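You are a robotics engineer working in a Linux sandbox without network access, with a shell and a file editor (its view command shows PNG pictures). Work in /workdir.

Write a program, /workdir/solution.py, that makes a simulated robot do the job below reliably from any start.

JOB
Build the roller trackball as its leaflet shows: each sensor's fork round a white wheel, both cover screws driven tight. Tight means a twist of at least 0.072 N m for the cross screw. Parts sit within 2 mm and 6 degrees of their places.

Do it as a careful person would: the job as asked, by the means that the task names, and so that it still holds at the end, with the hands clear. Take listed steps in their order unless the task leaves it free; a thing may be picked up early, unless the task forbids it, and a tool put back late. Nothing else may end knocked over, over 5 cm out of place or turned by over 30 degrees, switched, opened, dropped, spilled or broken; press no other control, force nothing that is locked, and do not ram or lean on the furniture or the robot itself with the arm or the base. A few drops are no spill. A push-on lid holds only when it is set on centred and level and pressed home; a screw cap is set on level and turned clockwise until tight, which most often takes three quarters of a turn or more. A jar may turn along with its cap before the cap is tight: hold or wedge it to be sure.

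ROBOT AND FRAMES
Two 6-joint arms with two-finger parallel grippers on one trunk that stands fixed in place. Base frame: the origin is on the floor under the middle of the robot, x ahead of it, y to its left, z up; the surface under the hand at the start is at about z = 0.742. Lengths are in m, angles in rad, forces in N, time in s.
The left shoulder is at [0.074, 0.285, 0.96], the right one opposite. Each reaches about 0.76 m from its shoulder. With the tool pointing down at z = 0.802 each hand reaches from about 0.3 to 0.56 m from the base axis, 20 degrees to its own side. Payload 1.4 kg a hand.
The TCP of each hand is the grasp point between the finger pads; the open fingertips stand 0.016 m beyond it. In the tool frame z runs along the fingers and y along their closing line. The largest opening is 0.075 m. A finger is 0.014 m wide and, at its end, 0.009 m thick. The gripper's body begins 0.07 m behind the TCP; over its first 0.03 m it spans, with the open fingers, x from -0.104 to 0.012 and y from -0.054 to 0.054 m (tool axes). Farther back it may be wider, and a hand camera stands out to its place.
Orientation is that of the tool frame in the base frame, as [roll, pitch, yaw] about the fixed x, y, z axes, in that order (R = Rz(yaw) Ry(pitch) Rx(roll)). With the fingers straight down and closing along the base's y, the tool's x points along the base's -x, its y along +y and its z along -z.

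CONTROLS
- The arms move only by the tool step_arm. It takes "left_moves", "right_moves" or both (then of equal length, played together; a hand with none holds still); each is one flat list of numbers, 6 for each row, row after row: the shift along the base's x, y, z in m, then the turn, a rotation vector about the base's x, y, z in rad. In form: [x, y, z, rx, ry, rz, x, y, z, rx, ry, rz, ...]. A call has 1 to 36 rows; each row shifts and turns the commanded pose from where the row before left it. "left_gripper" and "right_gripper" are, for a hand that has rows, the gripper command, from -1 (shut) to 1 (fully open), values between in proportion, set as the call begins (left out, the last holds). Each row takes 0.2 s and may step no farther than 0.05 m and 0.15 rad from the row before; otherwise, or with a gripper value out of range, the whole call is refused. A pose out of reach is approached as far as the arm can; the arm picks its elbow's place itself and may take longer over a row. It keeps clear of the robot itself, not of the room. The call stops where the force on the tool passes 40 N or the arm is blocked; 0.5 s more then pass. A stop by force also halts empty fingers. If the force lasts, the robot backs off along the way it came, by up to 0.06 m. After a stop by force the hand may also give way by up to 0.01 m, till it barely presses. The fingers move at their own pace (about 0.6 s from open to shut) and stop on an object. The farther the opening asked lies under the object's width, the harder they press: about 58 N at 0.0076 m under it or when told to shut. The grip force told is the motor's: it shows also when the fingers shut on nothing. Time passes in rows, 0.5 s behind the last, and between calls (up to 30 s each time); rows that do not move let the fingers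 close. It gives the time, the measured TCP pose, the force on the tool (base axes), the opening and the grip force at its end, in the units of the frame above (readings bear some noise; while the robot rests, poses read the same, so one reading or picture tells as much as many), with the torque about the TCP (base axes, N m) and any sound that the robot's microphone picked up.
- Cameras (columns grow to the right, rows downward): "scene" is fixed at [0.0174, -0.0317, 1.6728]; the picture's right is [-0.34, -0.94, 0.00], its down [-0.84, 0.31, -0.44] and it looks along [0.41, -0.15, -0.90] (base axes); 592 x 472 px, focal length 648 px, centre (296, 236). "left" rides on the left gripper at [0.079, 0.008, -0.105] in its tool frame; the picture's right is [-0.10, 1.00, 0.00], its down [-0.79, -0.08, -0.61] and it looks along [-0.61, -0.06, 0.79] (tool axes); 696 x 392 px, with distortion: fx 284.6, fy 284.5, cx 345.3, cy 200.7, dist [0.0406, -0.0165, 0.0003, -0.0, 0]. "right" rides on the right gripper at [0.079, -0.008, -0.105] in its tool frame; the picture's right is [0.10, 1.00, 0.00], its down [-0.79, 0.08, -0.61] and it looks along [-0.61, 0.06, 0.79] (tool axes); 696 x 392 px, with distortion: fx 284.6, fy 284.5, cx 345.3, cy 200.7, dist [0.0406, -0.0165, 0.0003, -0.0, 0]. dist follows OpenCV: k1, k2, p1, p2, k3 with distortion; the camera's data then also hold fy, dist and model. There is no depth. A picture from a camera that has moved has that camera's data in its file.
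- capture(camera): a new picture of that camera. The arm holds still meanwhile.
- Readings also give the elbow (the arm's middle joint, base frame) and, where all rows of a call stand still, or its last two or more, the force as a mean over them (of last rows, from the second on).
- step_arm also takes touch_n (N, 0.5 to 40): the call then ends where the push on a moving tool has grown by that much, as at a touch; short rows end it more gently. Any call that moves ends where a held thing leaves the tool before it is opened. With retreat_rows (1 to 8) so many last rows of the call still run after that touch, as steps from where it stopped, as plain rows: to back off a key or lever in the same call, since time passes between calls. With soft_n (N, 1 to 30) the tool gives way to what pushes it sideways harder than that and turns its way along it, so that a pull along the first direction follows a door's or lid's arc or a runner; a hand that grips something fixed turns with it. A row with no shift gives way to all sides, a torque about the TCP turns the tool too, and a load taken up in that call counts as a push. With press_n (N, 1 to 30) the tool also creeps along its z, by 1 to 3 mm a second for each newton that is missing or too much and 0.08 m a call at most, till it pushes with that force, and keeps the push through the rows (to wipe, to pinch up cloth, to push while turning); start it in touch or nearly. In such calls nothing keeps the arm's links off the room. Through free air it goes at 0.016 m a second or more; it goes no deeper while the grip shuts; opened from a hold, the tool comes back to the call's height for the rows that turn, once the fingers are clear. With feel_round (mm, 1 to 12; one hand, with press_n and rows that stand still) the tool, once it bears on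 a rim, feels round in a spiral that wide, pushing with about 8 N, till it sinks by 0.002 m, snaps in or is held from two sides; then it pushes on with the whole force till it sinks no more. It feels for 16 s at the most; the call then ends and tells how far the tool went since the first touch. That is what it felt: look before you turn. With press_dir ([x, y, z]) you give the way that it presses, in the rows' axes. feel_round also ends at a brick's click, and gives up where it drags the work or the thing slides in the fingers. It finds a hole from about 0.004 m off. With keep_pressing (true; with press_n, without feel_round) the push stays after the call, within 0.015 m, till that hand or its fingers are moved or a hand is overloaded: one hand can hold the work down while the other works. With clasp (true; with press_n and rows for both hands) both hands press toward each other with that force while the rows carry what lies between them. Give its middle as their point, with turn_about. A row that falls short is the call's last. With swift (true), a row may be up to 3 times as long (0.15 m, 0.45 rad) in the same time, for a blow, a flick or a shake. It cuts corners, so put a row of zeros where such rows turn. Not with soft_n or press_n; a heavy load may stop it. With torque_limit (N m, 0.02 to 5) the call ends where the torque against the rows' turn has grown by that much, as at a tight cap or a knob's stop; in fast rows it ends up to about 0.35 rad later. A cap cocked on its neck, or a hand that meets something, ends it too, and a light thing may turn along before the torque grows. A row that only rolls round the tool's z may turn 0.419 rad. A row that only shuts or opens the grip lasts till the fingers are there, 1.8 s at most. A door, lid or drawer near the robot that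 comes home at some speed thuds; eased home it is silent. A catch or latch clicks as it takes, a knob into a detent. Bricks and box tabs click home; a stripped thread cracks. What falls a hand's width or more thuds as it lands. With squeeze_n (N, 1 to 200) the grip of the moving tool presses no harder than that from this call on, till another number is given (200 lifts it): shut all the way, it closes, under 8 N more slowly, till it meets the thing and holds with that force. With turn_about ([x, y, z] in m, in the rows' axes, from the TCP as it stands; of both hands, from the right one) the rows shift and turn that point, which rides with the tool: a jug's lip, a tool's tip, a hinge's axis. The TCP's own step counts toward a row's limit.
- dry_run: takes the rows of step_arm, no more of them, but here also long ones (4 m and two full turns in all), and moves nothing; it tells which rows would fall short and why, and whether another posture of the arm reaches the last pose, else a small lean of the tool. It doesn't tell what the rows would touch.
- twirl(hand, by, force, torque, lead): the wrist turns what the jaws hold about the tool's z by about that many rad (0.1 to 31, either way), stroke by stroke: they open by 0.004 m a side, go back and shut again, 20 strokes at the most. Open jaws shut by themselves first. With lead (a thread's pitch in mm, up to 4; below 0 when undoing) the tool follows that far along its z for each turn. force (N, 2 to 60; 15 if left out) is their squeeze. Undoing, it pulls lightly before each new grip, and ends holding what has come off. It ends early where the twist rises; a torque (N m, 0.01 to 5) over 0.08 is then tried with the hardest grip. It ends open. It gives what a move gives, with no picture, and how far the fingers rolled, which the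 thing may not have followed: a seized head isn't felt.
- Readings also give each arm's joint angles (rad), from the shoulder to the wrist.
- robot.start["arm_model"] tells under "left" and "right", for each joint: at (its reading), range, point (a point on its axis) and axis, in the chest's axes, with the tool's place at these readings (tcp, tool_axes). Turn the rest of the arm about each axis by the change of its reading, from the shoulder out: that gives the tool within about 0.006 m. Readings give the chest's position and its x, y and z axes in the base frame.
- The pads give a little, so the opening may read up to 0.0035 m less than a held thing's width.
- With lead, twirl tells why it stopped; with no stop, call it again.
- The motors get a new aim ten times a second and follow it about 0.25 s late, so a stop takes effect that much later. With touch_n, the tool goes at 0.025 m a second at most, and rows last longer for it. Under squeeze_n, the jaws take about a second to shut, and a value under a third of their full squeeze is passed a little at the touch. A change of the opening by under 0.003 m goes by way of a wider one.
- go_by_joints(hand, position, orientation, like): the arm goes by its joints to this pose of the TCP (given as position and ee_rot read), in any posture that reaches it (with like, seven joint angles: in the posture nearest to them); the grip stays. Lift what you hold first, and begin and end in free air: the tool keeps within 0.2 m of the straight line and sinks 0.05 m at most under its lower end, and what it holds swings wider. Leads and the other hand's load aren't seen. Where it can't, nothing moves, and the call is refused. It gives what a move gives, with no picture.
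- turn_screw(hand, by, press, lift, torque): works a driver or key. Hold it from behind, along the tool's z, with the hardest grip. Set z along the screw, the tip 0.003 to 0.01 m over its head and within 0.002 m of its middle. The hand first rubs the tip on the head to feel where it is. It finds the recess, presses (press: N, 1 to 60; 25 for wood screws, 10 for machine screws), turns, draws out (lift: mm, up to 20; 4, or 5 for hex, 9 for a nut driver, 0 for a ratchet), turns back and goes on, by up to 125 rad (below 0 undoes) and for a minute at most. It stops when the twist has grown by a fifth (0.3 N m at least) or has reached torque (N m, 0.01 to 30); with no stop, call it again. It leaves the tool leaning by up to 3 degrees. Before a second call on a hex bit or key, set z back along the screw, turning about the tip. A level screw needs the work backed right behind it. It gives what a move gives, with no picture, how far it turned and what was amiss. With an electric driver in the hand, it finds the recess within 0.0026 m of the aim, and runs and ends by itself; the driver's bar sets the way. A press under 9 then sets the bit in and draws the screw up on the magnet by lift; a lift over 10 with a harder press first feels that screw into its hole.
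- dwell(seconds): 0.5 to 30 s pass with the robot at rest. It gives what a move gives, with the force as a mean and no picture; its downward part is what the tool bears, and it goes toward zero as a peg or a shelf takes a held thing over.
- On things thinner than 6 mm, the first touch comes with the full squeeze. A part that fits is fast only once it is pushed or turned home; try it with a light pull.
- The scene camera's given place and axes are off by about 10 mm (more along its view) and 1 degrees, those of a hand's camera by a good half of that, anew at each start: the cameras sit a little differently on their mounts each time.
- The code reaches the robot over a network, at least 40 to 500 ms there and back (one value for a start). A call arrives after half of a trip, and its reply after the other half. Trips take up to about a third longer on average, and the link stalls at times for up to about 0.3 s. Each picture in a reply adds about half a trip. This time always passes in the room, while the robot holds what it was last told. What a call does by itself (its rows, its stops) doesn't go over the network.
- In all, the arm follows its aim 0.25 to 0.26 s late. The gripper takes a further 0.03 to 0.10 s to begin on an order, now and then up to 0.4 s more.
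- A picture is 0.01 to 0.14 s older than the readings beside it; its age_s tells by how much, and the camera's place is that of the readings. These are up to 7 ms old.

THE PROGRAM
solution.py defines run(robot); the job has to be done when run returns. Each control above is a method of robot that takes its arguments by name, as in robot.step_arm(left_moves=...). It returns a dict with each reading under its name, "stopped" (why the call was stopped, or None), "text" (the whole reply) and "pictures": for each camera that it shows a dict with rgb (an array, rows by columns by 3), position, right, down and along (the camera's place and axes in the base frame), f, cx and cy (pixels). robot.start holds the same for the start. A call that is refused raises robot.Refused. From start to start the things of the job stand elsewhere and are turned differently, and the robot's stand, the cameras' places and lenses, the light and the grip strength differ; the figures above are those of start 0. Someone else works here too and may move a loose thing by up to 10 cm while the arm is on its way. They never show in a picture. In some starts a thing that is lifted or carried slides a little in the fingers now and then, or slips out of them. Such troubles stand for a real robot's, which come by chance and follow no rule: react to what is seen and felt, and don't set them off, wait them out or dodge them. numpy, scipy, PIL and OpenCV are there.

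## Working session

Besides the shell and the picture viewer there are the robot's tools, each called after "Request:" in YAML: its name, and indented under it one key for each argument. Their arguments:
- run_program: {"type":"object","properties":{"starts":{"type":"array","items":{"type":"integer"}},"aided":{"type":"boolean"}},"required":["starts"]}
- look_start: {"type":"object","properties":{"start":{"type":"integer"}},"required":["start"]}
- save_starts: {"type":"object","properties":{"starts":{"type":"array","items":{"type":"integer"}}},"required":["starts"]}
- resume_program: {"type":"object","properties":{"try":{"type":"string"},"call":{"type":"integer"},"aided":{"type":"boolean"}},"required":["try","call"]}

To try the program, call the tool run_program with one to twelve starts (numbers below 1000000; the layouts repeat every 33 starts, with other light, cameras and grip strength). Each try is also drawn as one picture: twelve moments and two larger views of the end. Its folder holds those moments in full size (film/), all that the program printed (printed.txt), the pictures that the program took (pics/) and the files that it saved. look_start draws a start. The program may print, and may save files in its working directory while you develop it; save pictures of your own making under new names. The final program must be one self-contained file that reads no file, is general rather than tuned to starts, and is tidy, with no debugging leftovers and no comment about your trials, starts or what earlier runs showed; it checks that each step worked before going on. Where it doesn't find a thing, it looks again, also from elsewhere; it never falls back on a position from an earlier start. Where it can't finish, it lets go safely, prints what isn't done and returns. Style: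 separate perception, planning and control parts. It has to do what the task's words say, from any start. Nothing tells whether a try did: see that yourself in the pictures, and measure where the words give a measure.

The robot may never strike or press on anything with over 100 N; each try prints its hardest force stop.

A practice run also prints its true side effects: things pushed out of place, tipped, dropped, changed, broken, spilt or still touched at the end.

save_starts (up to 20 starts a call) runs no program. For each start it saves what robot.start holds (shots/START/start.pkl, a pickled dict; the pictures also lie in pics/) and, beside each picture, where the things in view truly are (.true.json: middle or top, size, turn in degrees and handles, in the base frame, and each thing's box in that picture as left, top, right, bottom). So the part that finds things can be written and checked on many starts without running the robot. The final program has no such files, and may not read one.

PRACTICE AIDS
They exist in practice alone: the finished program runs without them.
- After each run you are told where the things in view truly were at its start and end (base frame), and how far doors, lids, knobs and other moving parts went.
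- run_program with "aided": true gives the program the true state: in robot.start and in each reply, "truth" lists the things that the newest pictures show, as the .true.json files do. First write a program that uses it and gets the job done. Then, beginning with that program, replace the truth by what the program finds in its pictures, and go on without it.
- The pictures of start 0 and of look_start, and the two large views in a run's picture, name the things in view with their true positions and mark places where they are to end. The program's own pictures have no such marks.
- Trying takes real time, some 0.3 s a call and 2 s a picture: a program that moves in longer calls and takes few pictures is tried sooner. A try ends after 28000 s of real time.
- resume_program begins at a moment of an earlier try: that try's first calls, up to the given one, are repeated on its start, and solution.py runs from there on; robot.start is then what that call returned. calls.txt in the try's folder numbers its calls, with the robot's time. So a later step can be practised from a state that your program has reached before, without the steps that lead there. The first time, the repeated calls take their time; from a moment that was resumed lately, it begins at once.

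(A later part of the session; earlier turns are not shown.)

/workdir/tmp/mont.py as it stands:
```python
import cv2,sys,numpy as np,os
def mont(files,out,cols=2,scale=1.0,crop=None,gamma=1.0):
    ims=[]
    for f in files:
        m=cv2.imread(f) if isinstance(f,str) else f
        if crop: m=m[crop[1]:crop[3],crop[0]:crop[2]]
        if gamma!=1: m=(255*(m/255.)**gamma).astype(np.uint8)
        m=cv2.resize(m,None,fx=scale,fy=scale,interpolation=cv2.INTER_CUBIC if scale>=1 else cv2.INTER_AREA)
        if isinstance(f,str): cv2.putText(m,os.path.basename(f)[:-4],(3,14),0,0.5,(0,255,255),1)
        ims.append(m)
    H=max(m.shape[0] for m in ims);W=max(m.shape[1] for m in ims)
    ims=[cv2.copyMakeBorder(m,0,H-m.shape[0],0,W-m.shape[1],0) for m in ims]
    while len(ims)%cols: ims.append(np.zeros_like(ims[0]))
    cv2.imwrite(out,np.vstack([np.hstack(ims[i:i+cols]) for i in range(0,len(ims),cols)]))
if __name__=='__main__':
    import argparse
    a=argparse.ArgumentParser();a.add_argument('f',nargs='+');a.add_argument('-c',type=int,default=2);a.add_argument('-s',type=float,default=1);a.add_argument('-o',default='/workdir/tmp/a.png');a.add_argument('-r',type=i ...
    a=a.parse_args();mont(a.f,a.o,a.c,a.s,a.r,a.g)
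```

View /workdir/tmp/a.png

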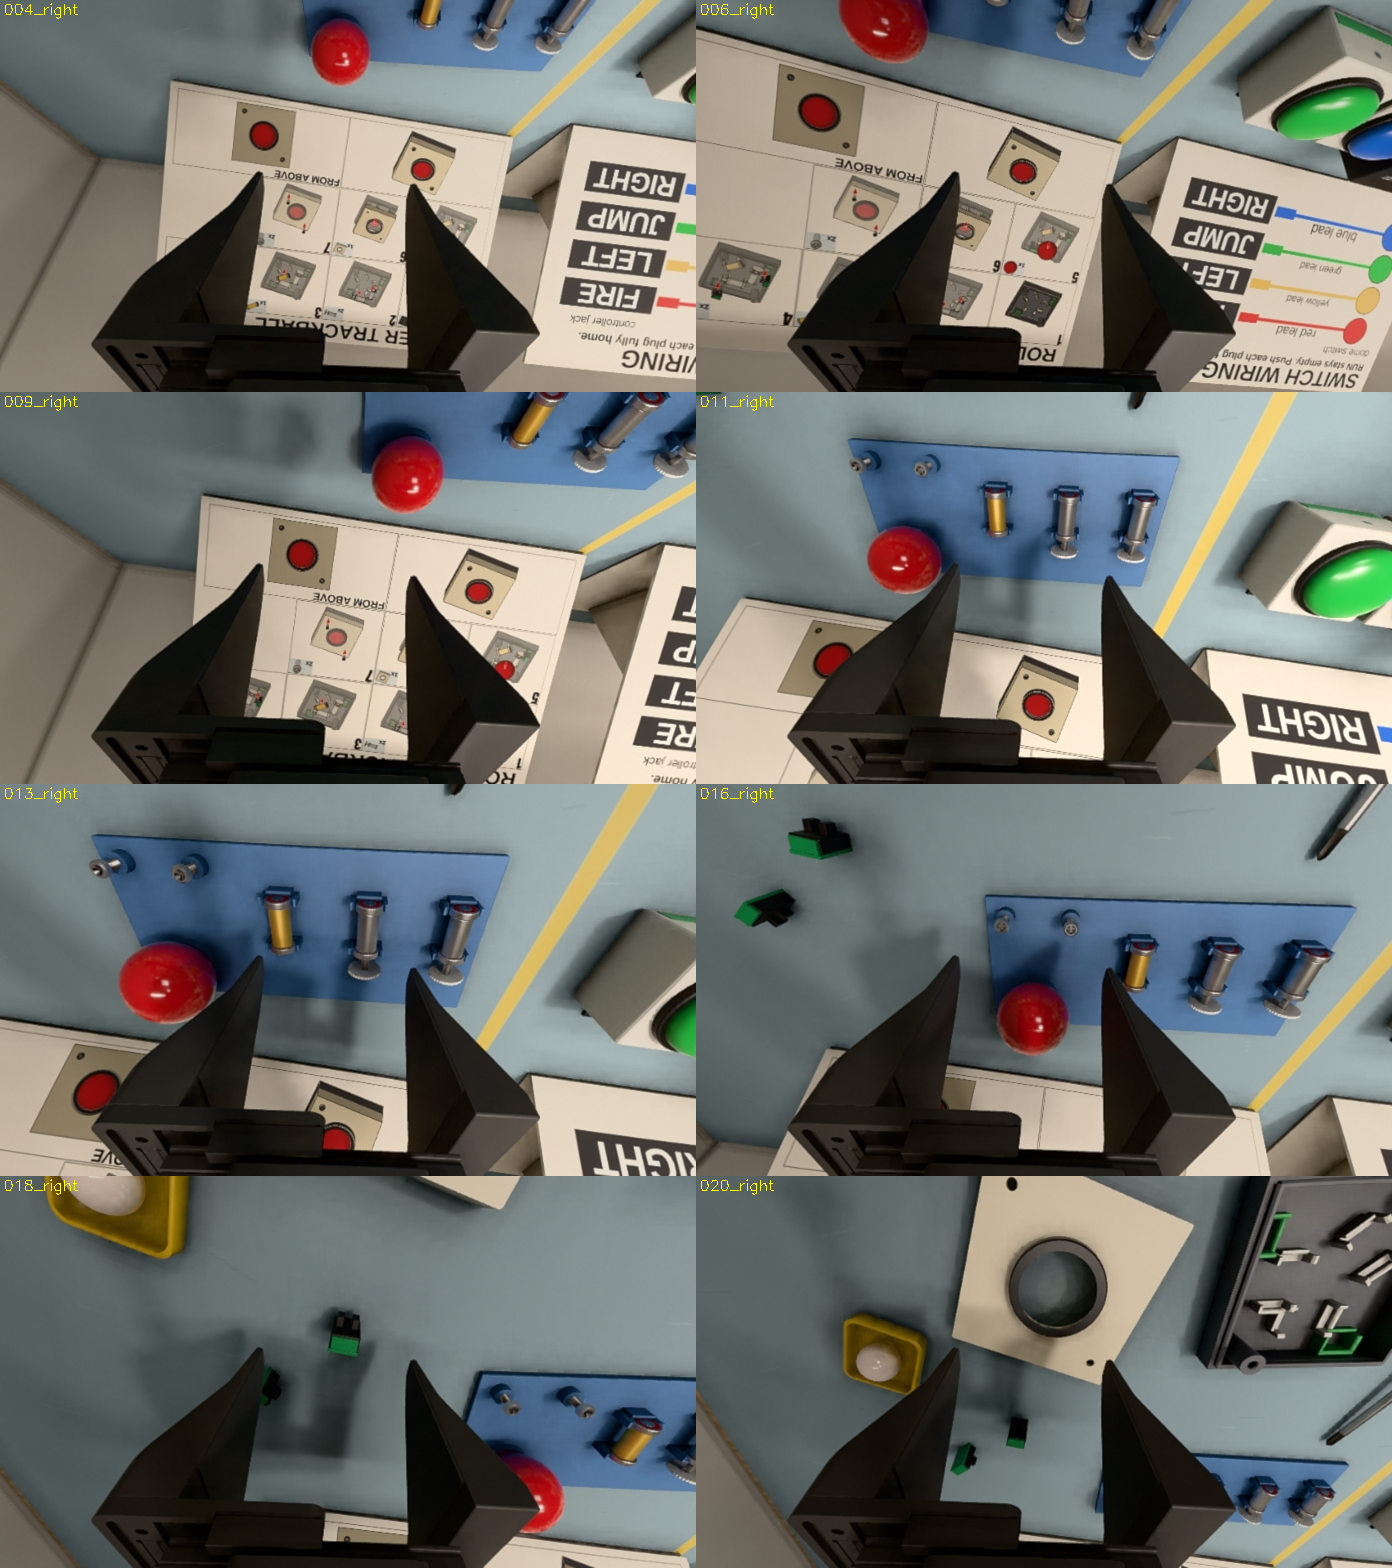

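View /workdir/tmp/b.png

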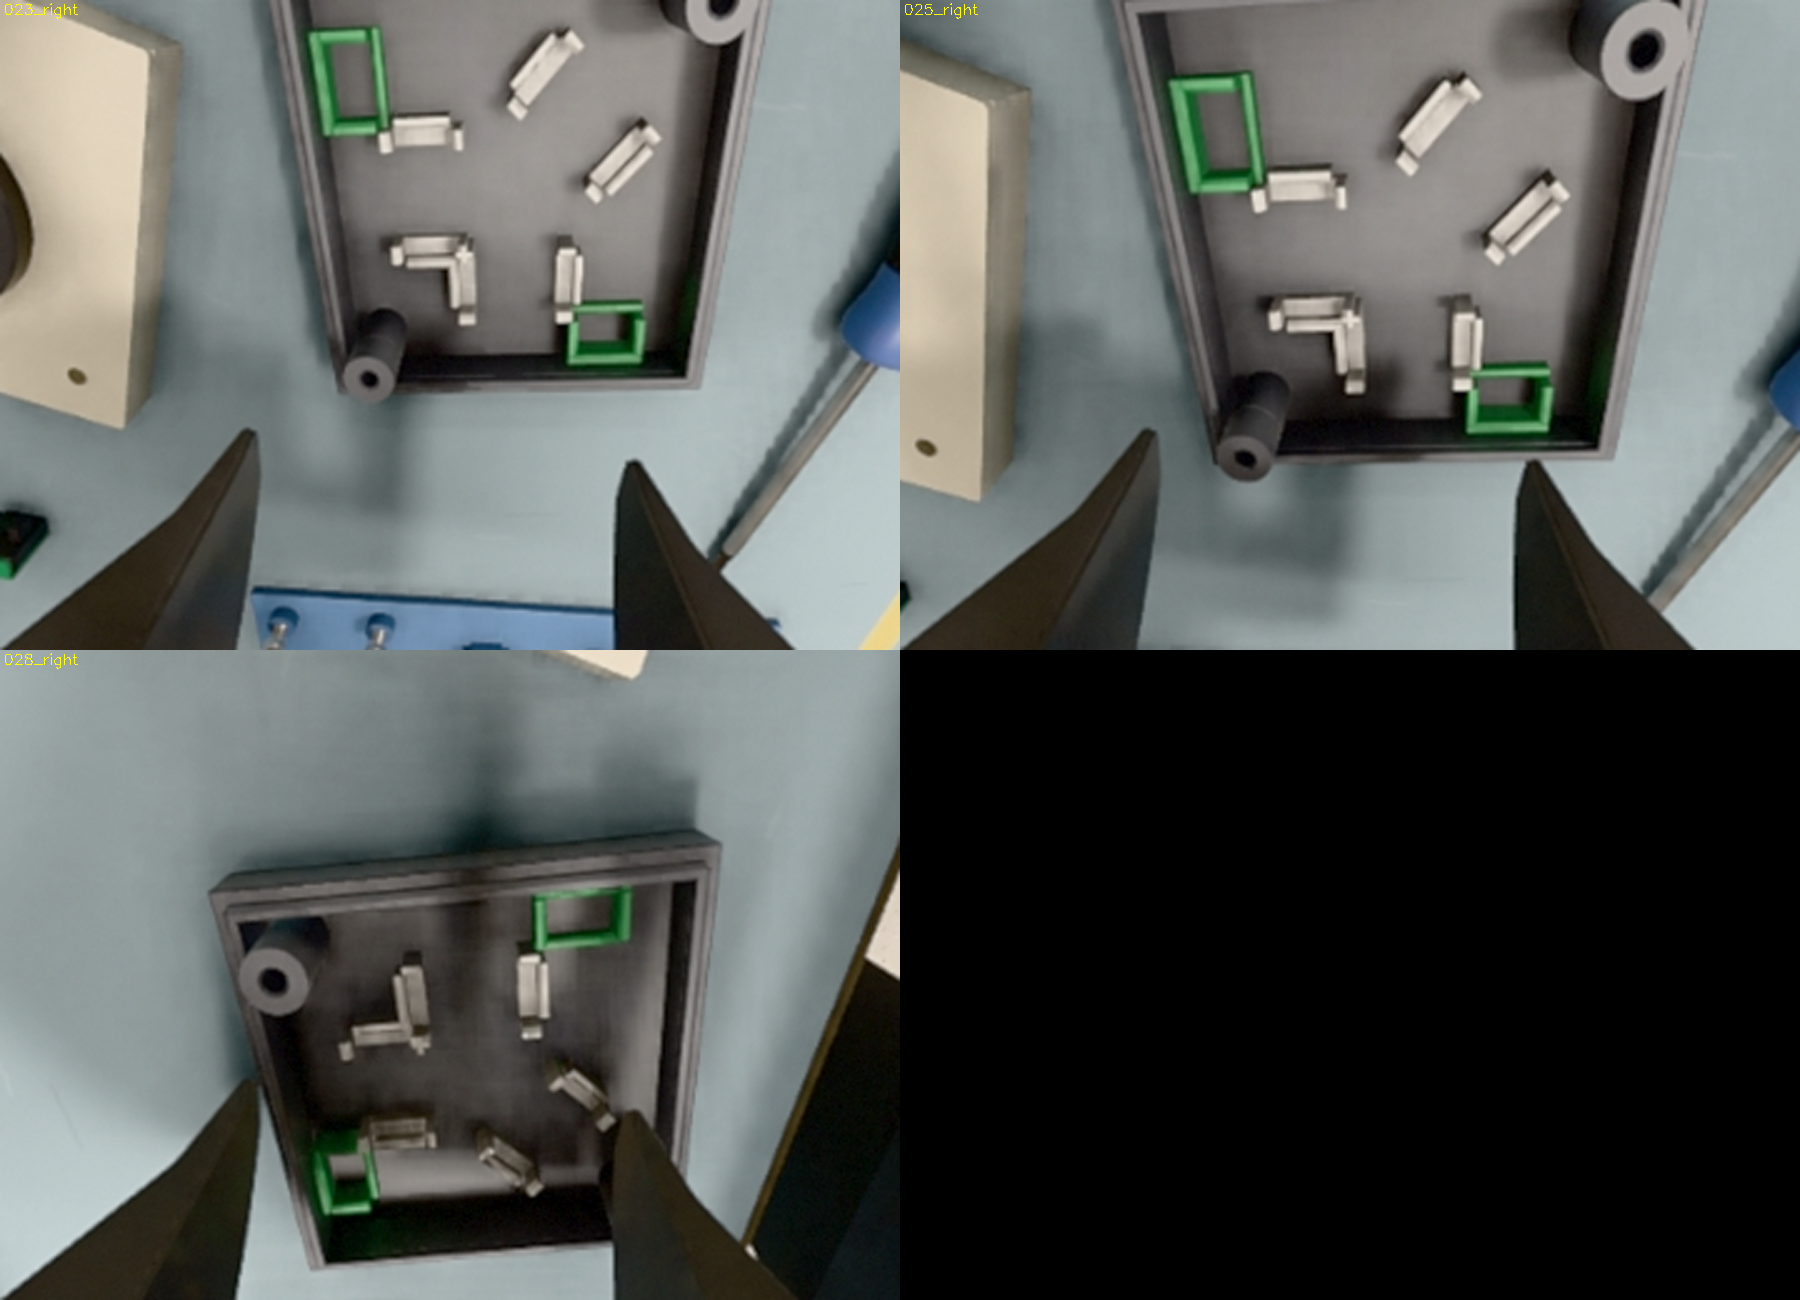

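```bash
cd /workdir
python3 - <<'E'
import pickle,numpy as np
from scipy.spatial.transform import Rotation as Rot
np.set_printoptions(precision=4,suppress=True,linewidth=160)
def zero(m):
    # model at zero reading
    q=np.array(m['at']);P=np.array(m['point']);A=np.array(m['axis']);tcp=np.array(m['tcp']);Rt=np.array(m['tool_axes']).T
    tgt=np.array([0,0,0,np.pi/2,0,np.pi/2,0])
    for j in range(7):
        if np.linalg.norm(A[j])==0: continue
        R=Rot.from_rotvec(A[j]/np.linalg.norm(A[j])*(tgt[j]-q[j])).as_matrix()
        for k in range(j+1,7):
            P[k]=P[j]+R@(P[k]-P[j]);A[k]=R@A[k]
        tcp=P[j]+R@(tcp-P[j]);Rt=R@Rt
    return P,A,tcp,Rt
for h in('left','right'):
    Z=[zero(pickle.load(open(f'shots/{i}/start.pkl','rb'))['arm_model'][h]) for i in range(33)]
    for k in range(4):
        a=np.array([z[k] for z in Z]);print(h,k);print(a.mean(0), a.std(0).max())
E
```

```text
left 0
[[ 0.06    0.3    -0.0409]
 [ 0.08    0.3    -0.    ]
 [ 0.08    0.3    -0.    ]
 [ 0.08    0.3     0.264 ]
 [ 0.325   0.3     0.324 ]
 [ 0.399   0.3     0.3635]
 [ 0.4343  0.3     0.324 ]] 5.635917993435672e-05
left 1
[[ 0.  0. -1.]
 [-0.  1.  0.]
 [ 0.  0.  0.]
 [-0.  1.  0.]
 [-0.  1.  0.]
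 [ 0. -0.  1.]
 [-1. -0.  0.]] 9.722807184290741e-05
left 2
[0.5653 0.3    0.28  ] 6.197771008113843e-05
left 3
[[ 0. -0.  1.]
 [-0.  1.  0.]
 [-1. -0. -0.]] 9.722807184291382e-05
right 0
[[ 0.06   -0.3    -0.0409]
 [ 0.08   -0.3    -0.    ]
 [ 0.08   -0.3    -0.    ]
 [ 0.08   -0.3     0.264 ]
 [ 0.325  -0.3     0.324 ]
 [ 0.399  -0.3     0.3635]
 [ 0.4343 -0.3     0.324 ]] 6.785288700564209e-05
right 1
[[ 0.  0.  1.]
 [ 0.  1.  0.]
 [ 0.  0.  0.]
 [ 0.  1. -0.]
 [ 0.  1. -0.]
 [ 0.  0. -1.]
 [ 1. -0. -0.]] 0.00011427422090869547
right 2
[ 0.5653 -0.3     0.28  ] 6.311756873492467e-05
right 3
[[ 0.  0.  1.]
 [ 0.  1. -0.]
 [-1.  0. -0.]] 0.00011266773472142244
```

```bash
mkdir -p /workdir/dev; cd /workdir; cat > dev/kin.py <<'E'
import numpy as np
from scipy.spatial.transform import Rotation as Rot
IDX=[0,1,3,4,5,6]
def rotv(v):
    a=np.linalg.norm(v)
    if a<1e-12: return np.eye(3)
    x,y,z=np.asarray(v)/a
    K=np.array([[0,-z,y],[z,0,-x],[-y,x,0]])
    return np.eye(3)+np.sin(a)*K+(1-np.cos(a))*K@K
def logr(R): return Rot.from_matrix(R).as_rotvec()
def T(R=None,p=None):
    M=np.eye(4)
    if R is not None: M[:3,:3]=R
    if p is not None: M[:3,3]=p
    return M
def inv(M): return T(M[:3,:3].T,-M[:3,:3].T@M[:3,3])
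def down(yaw=0,pitch=0,roll=0):
    return rotv([0,0,np.radians(yaw)])@rotv([0,np.radians(pitch),0])@rotv([np.radians(roll),0,0])@np.diag([-1.,1,-1])
def pose(r,h): return T(Rot.from_euler('xyz',r[h+'_ee_rot']).as_matrix(),r[h+'_position'])
def joints(r,h): return np.array(r[h+'_joint angles'])[IDX]
class Kin:
    def __init__(s,start,h):
        m=start['arm_model'][h]
        s.at=np.array(m['at'])[IDX]; s.P=np.array(m['point'])[IDX]+[0,0,0.96]; s.A=np.array(m['axis'])[IDX]
        s.A/=np.linalg.norm(s.A,axis=1)[:,None]
        s.lim=np.array(m['range'])[IDX]
        s.T0=T(Rot.from_matrix(np.array(m['tool_axes']).T).as_matrix(),np.array(m['tcp'])+[0,0,0.96])
    def chain(s,q):
        M=np.eye(4);P=[];A=[]
        for j in range(6):
            P.append(M[:3,:3]@s.P[j]+M[:3,3]);A.append(M[:3,:3]@s.A[j])
            R=rotv(s.A[j]*(q[j]-s.at[j]));M=M@T(R,s.P[j]-R@s.P[j])
        return M@s.T0,np.array(P),np.array(A)
    def fk(s,q): return s.chain(q)[0]
    def jac(s,q):
        M,P,A=s.chain(q)
        return M,np.vstack([np.cross(A,M[:3,3]-P).T,A.T])
    def ik(s,G,q0):
        q=np.array(q0,float)
        for i in range(60):
            M,J=s.jac(q);e=np.r_[G[:3,3]-M[:3,3],logr(G[:3,:3]@M[:3,:3].T)]
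            if np.abs(e).max()<1e-7: break
            d=np.linalg.solve(J.T@J+1e-8*np.eye(6),J.T@e); q+=d*min(1,0.3/np.abs(d).max())
        return q
E
python3 - <<'E'
import sys;sys.path.insert(0,'dev')
from kin import *
import pickle
np.set_printoptions(precision=2,suppress=True,linewidth=160)
s=pickle.load(open('shots/0/start.pkl','rb'));K=Kin(s,'right')
log=[r for r in pickle.load(open('runs/004_start0/log.pkl','rb')) if 'time' in r][1:]
G=[([0.45,-0.15,0.93],0,-30),([0.47,-0.05,0.90],10,-35),([0.47,-0.2,0.90],0,-35),([0.46,-0.05,0.85],0,0),([0.46,-0.05,0.80],0,0),([0.45,-0.16,0.83],0,0),([0.42,-0.294,0.80],0,0),([0.30,-0.28,0.83],0,0),([0.28,-0.12,0.85],0,0),([0.27,-0.12,0.815],0,0),([0.252,-0.121,0.815],90,0)]
qp=joints(s,'right')
for r,g in zip(log,G):
    q=joints(r,'right');M=K.fk(q);P=pose(r,'right')
    qc=K.ik(T(down(*g[1:]),g[0]),q)
    print((M[:3,3]-P[:3,3])*1000,np.degrees(logr(M[:3,:3]@P[:3,:3].T)),'q',q,'dq',q-qp,'err mrad',(q-qc)*1000);qp=q
E
```

```text
[0.08 0.02 0.53] [ 0.03 -0.02 -0.03] q [0.41 0.27 1.72 0.65 1.76 0.35] dq [ 0.39  0.02  0.1  -0.63  0.2   0.34] err mrad [ -2.11 -21.99 -13.76  16.2  -15.54 -14.04]
[-0.26 -0.22 -0.16] [-0.01  0.09  0.16] q [0.59 0.48 1.61 0.5  1.79 0.35] dq [ 0.18  0.21 -0.1  -0.15  0.04  0.01] err mrad [ -5.36  -9.96   8.45  16.09 -14.96   0.04]
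[-0.2   0.25 -0.3 ] [0.04 0.09 0.02] q [0.28 0.29 1.91 0.37 1.74 0.24] dq [-0.31 -0.19  0.3  -0.13 -0.05 -0.11] err mrad [ 3.24 27.26 -8.96  5.84 11.24 13.6 ]
[0.05 0.3  0.24] [-0.04 -0.08  0.02] q [0.51 1.11 0.63 1.39 1.59 0.5 ] dq [ 0.23  0.82 -1.28  1.02 -0.15  0.25] err mrad [ -2.81 -13.2    1.84  -3.14  16.11 -15.74]
[-0.2  -0.12 -0.38] [-0.11  0.07 -0.04] q [0.51 1.14 0.77 1.23 1.59 0.5 ] dq [ 0.    0.03  0.14 -0.16  0.    0.01] err mrad [ -1.81   3.65 -30.15  22.99  16.11  -9.74]
[-0.38 -0.12  0.18] [-0.05 -0.   -0.03] q [0.31 0.85 1.26 1.05 1.58 0.33] dq [-0.2  -0.28  0.49 -0.18 -0.   -0.18] err mrad [ 1.96 32.24 -2.56  1.82 12.11 13.03]
[-0.57 -0.4  -0.28] [-0.01  0.01 -0.03] q [0.01 0.71 1.65 0.82 1.58 0.02] dq [-0.3  -0.15  0.38 -0.24 -0.   -0.3 ] err mrad [-2.88 32.23 -9.21  7.47 10.12  8.19]
[-0.31 -0.24  0.06] [ 0.03  0.05 -0.04] q [0.06 0.25 2.2  0.72 1.58 0.06] dq [ 0.05 -0.46  0.55 -0.1  -0.    0.03] err mrad [ -9.29  17.76  -7.35   7.08   9.12 -14.22]
[-0.02  0.09  0.  ] [ 0.04 -0.01 -0.04] q [0.59 0.29 2.01 0.83 1.57 0.58] dq [ 0.53  0.04 -0.18  0.11 -0.01  0.53] err mrad [ -3.34 -16.54   1.89   2.15   3.11 -15.27]
[-0.34  0.25 -0.24] [ 0.04  0.09 -0.04] q [0.61 0.33 2.1  0.7  1.57 0.61] dq [ 0.02  0.05  0.08 -0.13  0.    0.02] err mrad [ -5.43 -18.32 -14.91  17.73   3.11 -10.36]
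[-0.17  0.01 -0.05] [-0.01  0.02 -0.03] q [ 0.85  0.32  2.17  0.68  1.57 -0.7 ] dq [ 0.24 -0.01  0.07 -0.02  0.   -1.3 ] err mrad [-10.12  24.56 -19.5   17.43   3.13  14.75]
```

```bash
cd /workdir; cat > dev/ex.py <<'E'
# exploration helpers
from kin import *
import pickle,time
class Bot:
    def __init__(s,robot):
        s.robot=robot; s.r=robot.start; s.log=[]
        st=robot.start
        if 'arm_model' not in st: st=pickle.load(open('/workdir/shots/0/start.pkl','rb'))
        s.K={h:Kin(st,h) for h in('left','right')}
        s.cmd={h:pose(s.r,h) for h in('left','right')}
    def rows(s,h,Ts,**kw):
        mv=[];C=s.cmd[h]
        for G in Ts:
            mv+=[float(x) for x in np.r_[G[:3,3]-C[:3,3],logr(G[:3,:3]@C[:3,:3].T)]];C=G
        r=s.robot.step_arm(**{h+'_moves':mv},**kw)
        s.cmd[h]=C;s.r=r
        s.log.append(dict(kind='move',h=h,cmd=C,r={k:v for k,v in r.items() if k!='pictures'},kw=kw))
        return r
    def line(s,h,G,step=0.03,astep=0.12):
        C=s.cmd[h];dp=G[:3,3]-C[:3,3];rv=logr(G[:3,:3]@C[:3,:3].T)
        n=int(max(np.linalg.norm(dp)/step,np.linalg.norm(rv)/astep))+1
        return [T(rotv(rv*i/n)@C[:3,:3],C[:3,3]+dp*i/n) for i in range(1,n+1)]
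    def go(s,h,G,still=1,step=0.03,**kw):
        L=s.line(h,G,step)+[G]*still
        while len(L)>36:
            s.rows(h,L[:30],**kw);L=L[30:]
        return s.rows(h,L,**kw)
    def cap(s,c,tag=''):
        r=s.robot.capture(camera=c)
        s.log.append(dict(kind='pic',cam=c,tag=tag,pic=r['pictures'][c],truth=r.get('truth'),r={k:v for k,v in s.r.items() if k!='pictures'},cmd=dict(s.cmd)))
        return r['pictures'][c]
    def save(s): pickle.dump(s.log,open('log.pkl','wb'))
E
cat > solution.py <<'E'
import sys;sys.path.insert(0,'/workdir/dev')
from ex import *
def run(robot):
    t0=time.time()
    b=Bot(robot);h='right';K=b.K[h]
    b.go('left',T(down(),[0.3,0.35,0.96]))
    for i in range(3): b.rows(h,[b.cmd[h]])
    b.go(h,T(down(),[0.35,-0.15,0.88]))
    q=K.ik(b.cmd[h],joints(b.r,h))
    for j in range(6):
        st=[0.003,0.008,0.006,0.005,0.005,0.005][j]
        for d in [1]*12+[-1]*18+[1]*6:
            q[j]+=d*st
            b.rows(h,[K.fk(q)]);b.log[-1]['j']=j
    b.save();print(t0,time.time())
E
```

```text
(no output)
```

Request:
run_program:
  starts: [0,1]

```text
start 0: the program ran to its end; ended at 211 s after 221 calls; force stops 0; side effects: none; picture: runs/005_start0/film.png
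truly, at the start (base frame, m): trackball housing middle [0.252, -0.121, 0.762], turned -170.0 degrees; encoder roller middle [0.455, 0.003, 0.76], turned -85.0 degrees; encoder roller middle [0.46, -0.048, 0.76], turned -85.0 degrees; brass idler roller middle [0.459, -0.099, 0.76], turned -85.0 degrees; optical fork sensor middle [0.405, -0.294, 0.756], turned -95.0 degrees; optical fork sensor middle [0.455, -0.341, 0.756], turned 134.0 degrees; red ball middle [0.501, -0.164, 0.775], turned 95.0 degrees; trackball cover middle [0.275, -0.279, 0.757], turned -102.0 degrees; cross screw middle [0.435, -0.148, 0.758], turned 95.0 degrees; cross screw middle [0.439, -0.19, 0.758], turned 95.0 degrees; blue screwdriver middle [0.285, -0.005, 0.757], turned -8.0 degrees; white trackball middle [0.348, -0.402, 0.76], turned 75.0 degrees; blue plug middle [0.298, 0.131, 0.748], turned -90.0 degrees; red plug middle [0.253, 0.131, 0.748], turned -90.0 degrees; yellow parts tray middle [0.348, -0.402, 0.75], turned 75.0 degrees; yellow plug middle [0.343, 0.131, 0.748], turned -90.0 degrees
truly, at the end (base frame, m): trackball housing middle [0.252, -0.121, 0.762], turned -170.0 degrees; encoder roller middle [0.455, 0.003, 0.76], turned -85.0 degrees; encoder roller middle [0.46, -0.048, 0.76], turned -85.0 degrees; brass idler roller middle [0.459, -0.099, 0.76], turned -85.0 degrees; optical fork sensor middle [0.405, -0.294, 0.756], turned -95.0 degrees; optical fork sensor middle [0.455, -0.341, 0.756], turned 134.0 degrees; red ball middle [0.501, -0.164, 0.775], turned 95.0 degrees; trackball cover middle [0.275, -0.279, 0.757], turned -102.0 degrees; cross screw middle [0.435, -0.148, 0.758], turned 95.0 degrees; cross screw middle [0.439, -0.19, 0.758], turned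 95.0 degrees; roller rest middle [0.47, -0.088, 0.751], turned -85.0 degrees; blue screwdriver middle [0.285, -0.005, 0.757], turned -8.0 degrees; white trackball middle [0.348, -0.402, 0.76], turned 75.0 degrees; yellow parts tray middle [0.348, -0.402, 0.75], turned 75.0 degrees; blue plug middle [0.298, 0.131, 0.748], turned -90.0 degrees; yellow plug middle [0.343, 0.131, 0.748], turned -90.0 degrees
1797839152.2064247 1797839287.792538

start 1: the program ran to its end; ended at 198 s after 221 calls; force stops 0; side effects: none; picture: runs/005_start1/film.png
truly, at the start (base frame, m): trackball housing middle [0.244, -0.144, 0.762], turned -12.0 degrees; encoder roller middle [0.41, 0.021, 0.76], turned -88.0 degrees; encoder roller middle [0.411, -0.03, 0.76], turned -88.0 degrees; brass idler roller middle [0.407, -0.081, 0.76], turned -88.0 degrees; optical fork sensor middle [0.296, -0.361, 0.756], turned 156.0 degrees; optical fork sensor middle [0.345, -0.303, 0.756], turned -42.0 degrees; red ball middle [0.445, -0.149, 0.775], turned 92.0 degrees; trackball cover middle [0.203, -0.291, 0.757], turned 180.0 degrees; cross screw middle [0.38, -0.128, 0.758], turned 92.0 degrees; cross screw middle [0.381, -0.17, 0.758], turned 92.0 degrees; yellow plug middle [0.293, 0.131, 0.748], turned -90.0 degrees; blue plug middle [0.248, 0.131, 0.748], turned -90.0 degrees; wiring chart middle [0.619, 0.325, 0.875], turned -90.0 degrees; trackball leaflet middle [0.613, -0.223, 0.875], turned -96.0 degrees; roller rest middle [0.418, -0.071, 0.751], turned -88.0 degrees; blue screwdriver middle [0.244, -0.008, 0.757], turned -19.0 degrees
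truly, at the end (base frame, m): trackball housing middle [0.244, -0.144, 0.762], turned -12.0 degrees; encoder roller middle [0.41, 0.021, 0.76], turned -88.0 degrees; encoder roller middle [0.411, -0.03, 0.76], turned -88.0 degrees; brass idler roller middle [0.407, -0.081, 0.76], turned -88.0 degrees; optical fork sensor middle [0.296, -0.361, 0.756], turned 156.0 degrees; optical fork sensor middle [0.345, -0.303, 0.756], turned -42.0 degrees; red ball middle [0.445, -0.149, 0.775], turned 92.0 degrees; trackball cover middle [0.203, -0.291, 0.757], turned 180.0 degrees; cross screw middle [0.38, -0.128, 0.758], turned 92.0 degrees; cross screw middle [0.381, -0.17, 0.758], turned 92.0 degrees; roller rest middle [0.418, -0.071, 0.751], turned -88.0 degrees; blue screwdriver middle [0.244, -0.008, 0.757], turned -19.0 degrees; trackball leaflet middle [0.613, -0.223, 0.875], turned -96.0 degrees; yellow plug middle [0.293, 0.131, 0.748], turned -90.0 degrees; blue plug middle [0.248, 0.131, 0.748], turned -90.0 degrees; wiring chart middle [0.619, 0.325, 0.875], turned -90.0 degrees
1797839151.618553 1797839286.562035
```

```bash
cd /workdir; python3 -c "import matplotlib" ; which gcc g++ cc; python3 - <<'E'
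import sys;sys.path.insert(0,'dev')
from kin import *
import pickle
np.set_printoptions(precision=0,suppress=True,linewidth=220)
for st in (0,1):
    s=pickle.load(open(f'shots/{st}/start.pkl','rb'));K=Kin(s,'right')
    log=pickle.load(open(f'runs/005_start{st}/log.pkl','rb'))
    for j in range(6):
        L=[l for l in log if l.get('j')==j]
        q=np.array([joints(l['r'],'right') for l in L]);qc=np.array([K.ik(l['cmd'],x) for l,x in zip(L,q)])
        print(st,j,'cmd',' '.join('%4d'%v for v in np.round((qc[:,j]-qc[0,j])*1000)))
        print(st,j,'q  ',' '.join('%4d'%v for v in np.round((q[:,j]-qc[0,j])*1000)), 'others range',(q.max(0)-q.min(0))*1000)
E
```

```text
0 0 cmd    0    3    6    9   12   15   18   21   24   27   30   33   30   27   24   21   18   15   12    9    6    3    0   -3   -6   -9  -12  -15  -18  -21  -18  -15  -12   -9   -6   -3
0 0 q     -8   -6   -1   -1    4   10   11   13   15   18   25   27   27   27   25   24   22   20   20   20   18   15   15    8    4    4    1   -3   -6  -10  -10  -10   -8   -6   -4   -3 others range [37.  2.  0.  2.  1.  5.]
0 1 cmd    0    8   16   24   32   40   48   56   64   72   80   88   80   72   64   56   48   40   32   24   16    8    0   -8  -16  -24  -32  -40  -48  -56  -48  -40  -32  -24  -16   -8
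0 1 q    -14  -12   -5    2    9   16   30   40   42   54   59   71   71   70   70   70   70   68   68   54   52   38   35   24   17    5   -4  -11  -23  -26  -26  -26  -25  -25  -25  -25 others range [ 3. 97.  9.  7.  2.  2.]
0 2 cmd    0    6   12   18   24   30   36   42   48   54   60   66   60   54   48   42   36   30   24   18   12    6    0   -6  -12  -18  -24  -30  -36  -42  -36  -30  -24  -18  -12   -6
0 2 q     -8   -4    3    5   15   19   27   29   40   43   50   57   57   57   57   57   57   50   45   34   27   22   13   12    1    1   -9   -9  -22  -25  -25  -25  -25  -25  -25  -23 others range [ 3.  6. 82.  3.  2.  0.]
0 3 cmd    0    5   10   15   20   25   30   35   40   45   50   55   50   45   40   35   30   25   20   15   10    5    0   -5  -10  -15  -20  -25  -30  -35  -30  -25  -20  -15  -10   -5
0 3 q     -5   -4   -4   -2    7    9   12   17   24   24   36   42   42   40   40   40   38   35   35   26   24   16   16    9    0   -2   -9   -9  -18  -25  -26  -25  -25  -25  -23  -16 others range [ 3.  3.  3. 68.  2.  2.]
0 4 cmd    0    5   10   15   20   25   30   35   40   45   50   55   50   45   40   35   30   25   20   15   10    5    0   -5  -10  -15  -20  -25  -30  -35  -30  -25  -20  -15  -10   -5
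0 4 q    -12  -12   -5    0    5    9   12   17   23   28   33   38   38   38   38   37   37   35   35   30   24   19   14   12    4    0   -3  -14  -16  -16  -16  -16  -16  -14  -14  -12 others range [ 3.  2.  2.  5. 54.  2.]
0 5 cmd    0    5   10   15   20   25   30   35   40   45   50   55   50   45   40   35   30   25   20   15   10    5    0   -5  -10  -15  -20  -25  -30  -35  -30  -25  -20  -15  -10   -5
0 5 q     -6    1    6    6    8   15   18   18   27   30   34   42   44   44   42   42   42   39   37   36   30   27   18   15   11    6    1   -6  -12  -19  -19  -19  -19  -19  -17  -13 others range [ 5.  2.  2.  4.  2. 63.]
1 0 cmd    0    3    6    9   12   15   18   21   24   27   30   33   30   27   24   21   18   15   12    9    6    3    0   -3   -6   -9  -12  -15  -18  -21  -18  -15  -12   -9   -6   -3
1 0 q     -1   -1   -1    1    6    6   11   13   17   20   22   25   25   25   24   22   20   20   18   15   13    8    8    3    1   -4   -4  -10  -13  -15  -15  -13  -13  -10  -10  -10 others range [40. 11. 18.  4.  2.  3.]
1 1 cmd    0    8   16   24   32   40   48   56   64   72   80   88   80   72   64   56   48   40   32   24   16    8    0   -8  -16  -24  -32  -40  -48  -56  -48  -40  -32  -24  -16   -8
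1 1 q    -19  -16    0    7   10   17   26   33   45   49   59   66   66   66   66   66   66   64   57   54   47   35   24   23   10    7   -5  -14  -19  -32  -32  -32  -32  -32  -32  -28 others range [ 6. 98.  3.  9.  4.  2.]
1 2 cmd    0    6   12   18   24   30   36   42   48   54   60   66   60   54   48   42   36   30   24   18   12    6    0   -6  -12  -18  -24  -30  -36  -42  -36  -30  -24  -18  -12   -6
1 2 q     -2   -2    6    6   10   15   20   29   33   41   45   53   55   53   53   53   53   41   40   33   27   20   12   12    6   -2  -15  -15  -23  -25  -25  -25  -25  -25  -23  -22 others range [ 4. 10. 80.  2.  4.  2.]
1 3 cmd    0    5   10   15   20   25   30   35   40   45   50   55   50   45   40   35   30   25   20   15   10    5    0   -5  -10  -15  -20  -25  -30  -35  -30  -25  -20  -15  -10   -5
1 3 q     -2   -2    2    0    9   10   10   22   24   26   40   42   42   40   40   38   40   35   35   35   26   22   14   12    3    2   -2   -4  -12  -23  -23  -23  -23  -23  -21  -23 others range [ 3.  2.  9. 65.  2.  2.]
1 4 cmd    0    5   10   15   20   25   30   35   40   45   50   55   50   45   40   35   30   25   20   15   10    5    0   -5  -10  -15  -20  -25  -30  -35  -30  -25  -20  -15  -10   -5
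1 4 q     -5   -5   -2   -2    9    9   19   21   30   31   40   42   42   40   40   38   38   35   33   33   23   21   12    9    5   -3   -5   -7  -16  -19  -21  -19  -19  -17  -17  -16 others range [ 1.  2.  2.  4. 63.  2.]
1 5 cmd    0    5   10   15   20   25   30   35   40   45   50   55   50   45   40   35   30   25   20   15   10    5    0   -5  -10  -15  -20  -25  -30  -35  -30  -25  -20  -15  -10   -5
1 5 q     -8   -8   -5    1    6    9   16   20   25   29   36   37   37   37   36   36   36   34   32   32   23   22   16   15    1   -3   -5  -10  -13  -20  -22  -22  -20  -20  -20  -20 others range [ 3.  2.  1.  1.  6. 59.]Traceback (most recent call last):
  File "<string>", line 1, in <module>
    import matplotlib
ModuleNotFoundError: No module named 'matplotlib'
which: no gcc in (/usr/local/sbin:/usr/local/bin:/usr/sbin:/usr/bin:/sbin:/bin)
which: no g++ in (/usr/local/sbin:/usr/local/bin:/usr/sbin:/usr/bin:/sbin:/bin)
which: no cc in (/usr/local/sbin:/usr/local/bin:/usr/sbin:/usr/bin:/sbin:/bin)
```

```bash
cd /workdir; python3 - <<'E'
import sys;sys.path.insert(0,'dev')
from kin import *
import pickle
np.set_printoptions(precision=1,suppress=True,linewidth=220)
for st in (0,):
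    s=pickle.load(open(f'shots/{st}/start.pkl','rb'));K=Kin(s,'right')
    log=pickle.load(open(f'runs/005_start{st}/log.pkl','rb'))
    for l in log[:5]: print(l['r']['right_position'],l['r']['right_joint angles'],l['r']['time'])
    for j in (0,1):
        L=[l for l in log if l.get('j')==j]
        q0=None
        for l in L[:26]:
            q=joints(l['r'],'right');M,J=K.jac(q);P=pose(l['r'],'right')
            e=np.r_[P[:3,3]-M[:3,3],logr(P[:3,:3]@M[:3,:3].T)]
            W=np.r_[[1/3e-5]*3,[1/3e-4]*3]
            d=np.linalg.lstsq(np.vstack([J*W[:,None],np.eye(6)/3e-4]),np.r_[e*W,np.zeros(6)],rcond=None)[0]
            qc=K.ik(l['cmd'],q)
            if q0 is None:q0=qc
            print(j,'%5.1f'%((qc-q0)[j]*1000),(q+d-q0)*1000,np.array(l['r']['right_force']),l['r']['right_moment'])
E
```

```text
[0.3526, -0.2927, 0.9633] [0.016, 0.248, 0.0, 1.614, 1.281, 1.557, 0.007] 3.1
[0.3526, -0.2927, 0.9633] [0.016, 0.248, 0.0, 1.614, 1.281, 1.557, 0.007] 4.0
[0.3526, -0.2927, 0.9633] [0.016, 0.248, 0.0, 1.614, 1.281, 1.557, 0.007] 4.9
[0.3526, -0.2927, 0.9633] [0.016, 0.248, 0.0, 1.614, 1.281, 1.557, 0.007] 5.9
[0.3474, -0.1518, 0.884] [0.415, 0.41, 0.0, 1.717, 1.021, 1.557, 0.403] 8.1
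0   0.0 [ -8.4  -8.9  -1.6  12.  -11.1  -8.6] [-0.4 -1.1 -0.3] [0.04, 0.05, 0.01]
0   3.0 [ -6.9  -8.   -2.2  11.2 -11.4  -8.8] [-0.8 -0.7  0. ] [0.04, 0.06, 0.02]
0   6.0 [ -1.9  -8.5  -2.1  11.7 -11.6  -7.8] [-0.2  0.5  0.6] [-0.03, 0.01, 0.04]
0   9.0 [ -0.9  -8.1  -2.4  11.3 -11.8  -8.2] [-0.2 -0.5  0.5] [0.05, 0.03, 0.01]
0  12.0 [  4.4  -8.1  -2.8  11.7 -12.2  -6.5] [ 0.2 -0.8  1.5] [0.01, 0.04, 0.01]
0  15.0 [  9.1  -8.2  -2.2  11.4 -11.5  -5.3] [ 0.2 -0.1  0.9] [0.0, 0.04, 0.03]
0  18.0 [ 11.1  -7.8  -2.4  11.1 -11.8  -5.2] [ 0.5 -1.3  0. ] [0.02, 0.01, -0.02]
0  21.0 [ 12.9  -8.1  -2.5  11.3 -11.8  -4.8] [ 0.3 -0.5  0.8] [0.01, 0.02, 0.05]
0  24.0 [ 15.5  -7.8  -2.6  11.  -11.3  -5.5] [ 0.  -1.5  0.1] [0.01, 0.07, 0.02]
0  27.0 [ 18.2  -7.5  -2.9  11.2 -11.6  -4.6] [ 0.2 -0.7  0.3] [0.01, 0.02, 0.0]
0  30.0 [ 25.5  -7.6  -2.7  11.2 -11.6  -3. ] [-0.6 -0.7 -0.3] [0.0, 0.02, 0.03]
0  33.0 [ 27.   -7.3  -2.7  11.  -11.4  -3.2] [-0.9 -0.3  0.4] [0.01, 0.03, 0.03]
0  30.0 [ 26.8  -7.4  -2.6  11.1 -11.4  -3.4] [-0.3  0.1  0.2] [0.01, -0.01, 0.05]
0  27.0 [ 27.   -7.1  -2.6  11.2 -10.5  -3.3] [-1.1 -0.1  0.9] [0.03, 0.04, -0.02]
0  24.0 [ 26.4  -7.4  -2.1  10.4 -10.8  -3.5] [-0.6 -1.3  1.3] [-0.02, 0.06, 0.06]
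0  21.0 [ 24.   -7.5  -2.1  10.5 -10.4  -3.8] [-0.6 -0.5 -0.1] [0.0, 0.03, 0.02]
0  18.0 [ 22.5  -7.7  -1.8  10.2 -10.4  -3.5] [-0.3 -0.2  0.7] [0.06, 0.01, -0.01]
0  15.0 [ 21.2  -6.8  -2.   10.3 -10.9  -4.1] [-1.4 -0.7  0.6] [-0.02, 0.02, -0.03]
0  12.0 [ 20.5  -6.9  -1.9  10.3 -10.6  -2.5] [ 0.2 -0.3  0.8] [-0.02, 0.02, -0.01]
0   9.0 [ 19.9  -6.6  -1.9  10.2 -10.7  -3.8] [-0.7 -0.3  0.4] [-0.01, 0.03, 0.01]
0   6.0 [ 18.8  -6.4  -2.8  11.8 -11.1  -4.3] [-0.3 -0.4  0. ] [0.02, 0.03, -0.03]
0   3.0 [ 13.9  -6.4  -2.8  11.8 -10.7  -4.3] [-1.   1.   0.6] [0.0, 0.0, -0.02]
0   0.0 [ 13.6  -6.4  -2.9  11.8 -10.6  -4.5] [-2.5 -0.3  0.1] [0.05, 0.01, 0.06]
0  -3.0 [  8.3  -6.9  -1.9  10.4 -10.6  -4.6] [-0.8 -0.1  0.8] [0.05, 0.05, 0.03]
0  -6.0 [  4.   -6.2  -2.7  11.7 -10.7  -5.3] [-1.2  0.7 -0.6] [0.05, 0.02, 0.05]
0  -9.0 [  3.6  -6.7  -1.7  10.3 -10.4  -4.5] [-1.   0.1  0.5] [-0.01, 0.06, -0.01]
1   0.0 [ -2.  -14.   -1.4   2.2 -10.   -3.4] [0.  0.8 0.6] [-0.01, 0.01, -0.01]
1   8.0 [ -2.  -13.1  -1.4   3.2 -10.7  -4.3] [ 0.5 -0.5  0.8] [0.0, 0.04, -0.03]
1  16.0 [ -1.1  -6.5  -0.2   2.  -10.2  -3.9] [-0.5 -1.4  0.6] [0.06, 0.06, 0.0]
1  24.0 [ -0.6   1.6   0.    1.2 -10.6  -3.7] [-1.3 -0.1  0.8] [0.0, 0.07, -0.01]
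1  32.0 [ -1.5   8.2   0.8   2.  -10.1  -4.2] [-1.5 -1.   1. ] [0.02, -0.01, 0.03]
1  40.0 [ -0.4  15.4   1.2   1.2 -10.2  -3.6] [-0.7 -0.1  0.2] [0.05, 0.05, 0.01]
1  48.0 [ -2.   29.5   1.6   2.5 -10.9  -4.5] [-0.2 -0.5  0. ] [0.01, 0.02, 0.0]
1  56.0 [ -1.4  40.4   2.1   2.5 -10.1  -3.3] [-1.  -0.6  0. ] [0.0, 0.0, 0.03]
1  64.0 [ -0.2  41.4   2.    1.4 -10.   -3.7] [-2.3  0.1 -0.7] [0.03, -0.02, -0.01]
1  72.0 [ -0.2  53.4   3.5   0.9 -10.2  -3.9] [-0.9 -1.   0.6] [0.01, 0.05, 0.05]
1  80.0 [ -1.8  59.2   3.8   0.8 -10.6  -4.7] [-1.4 -1.   0. ] [0.03, -0.02, 0.0]
1  88.0 [ 0.8 70.1  3.9  1.7 -9.6 -3.6] [-2.6 -0.8  0.2] [0.03, 0.05, 0.01]
1  80.0 [ -0.2  70.3   3.    3.1 -10.9  -3.1] [-0.5 -1.  -0.2] [0.05, -0.01, -0.04]
1  72.0 [  0.3  69.6   3.2   2.4 -10.3  -3.8] [-1.2 -1.6  0. ] [0.03, 0.01, -0.03]
1  64.0 [  0.   69.9   1.8   3.1 -10.2  -4. ] [-1.3 -0.7 -0.8] [0.03, 0.0, 0.03]
1  56.0 [ -0.3  69.6   0.9   4.4 -10.1  -4.2] [-0.3 -0.4 -0.6] [0.02, 0.0, -0.01]
1  48.0 [ 0.6 68.9  0.8  3.5 -9.3 -3.7] [ 0.2 -0.3 -0.8] [0.01, 0.04, 0.04]
1  40.0 [ -1.6  68.5  -0.3   4.3 -10.8  -3.3] [ 0.6  1.  -1.1] [0.02, -0.01, 0.02]
1  32.0 [ 0.6 67.9 -0.8  4.7 -9.2 -2.6] [ 1.2 -0.5 -1.3] [0.0, 0.04, 0.01]
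1  24.0 [ 0.5 54.5 -1.6  5.7 -8.7 -3.5] [ 1.1 -0.9 -1.4] [0.02, 0.04, -0.04]
1  16.0 [-0.6 52.3 -2.2  6.6 -9.3 -3. ] [ 1.  -0.2 -1. ] [0.04, -0.01, 0.02]
1   8.0 [ -1.9  38.8  -1.9   4.4 -10.4  -4.5] [ 0.4  0.2 -0.4] [0.03, 0.02, 0.02]
1  -0.0 [ 0.  34.2 -2.6  5.4 -8.7 -3.5] [ 0.8  1.6 -1.3] [0.01, 0.02, 0.0]
1  -8.0 [-0.7 24.2 -3.   4.5 -8.9 -2.7] [ 1.2  0.7 -0.8] [0.01, 0.0, 0.03]
1 -16.0 [-0.3 16.5 -3.7  6.5 -8.4 -3. ] [ 1.7  0.1 -1.8] [-0.01, 0.02, 0.02]
1 -24.0 [ 0.8  5.4 -4.5  6.1 -9.1 -2.8] [ 2.1  0.  -0.9] [0.01, 0.0, 0.03]
```

```bash
cd /workdir; cat > solution.py <<'E'
import sys;sys.path.insert(0,'/workdir/dev')
from ex import *
def run(robot):
    b=Bot(robot);h='right';K=b.K[h]
    b.go('left',T(down(),[0.3,0.35,0.96]))
    b.go(h,T(down(),[0.35,-0.15,0.86]))
    q0=K.ik(b.cmd[h],joints(b.r,h))
    rng=np.random.default_rng(0)
    band=np.array([8,24,13,14,14,14])*1e-3
    variant=int(round(robot.start['left_position'][1]*1e4))
    if variant==312:
        for n in (1,2,4,8):
            for k in range(14):
                s=np.array([1,1,1,-1,1,1])
                d=rng.uniform(-1,1,6)*0.004*(k>=4)
                b.rows(h,[K.fk(q0-s*(band+0.02))]*2)
                a=q0-s*(band+0.02);c=q0+d+s*band
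                b.rows(h,[K.fk(a+(c-a)*i/n) for i in range(1,n+1)]);b.log[-1].update(n=n,want=q0+d)
    else:
        for w in (1,2):
          for amp in (0.8,1.0,1.2,1.4,1.7,2.0):
            for k in range(10):
                s=1 if (k//5)%2 else -1
                q=K.ik(pose(b.r,h),joints(b.r,h))
                b.rows(h,[K.fk(q+s*band*amp)]*w+[K.fk(q)]);b.log[-1].update(w=w,amp=amp,s=s,q=q)
    b.save()
E
```

```text
(no output)
```

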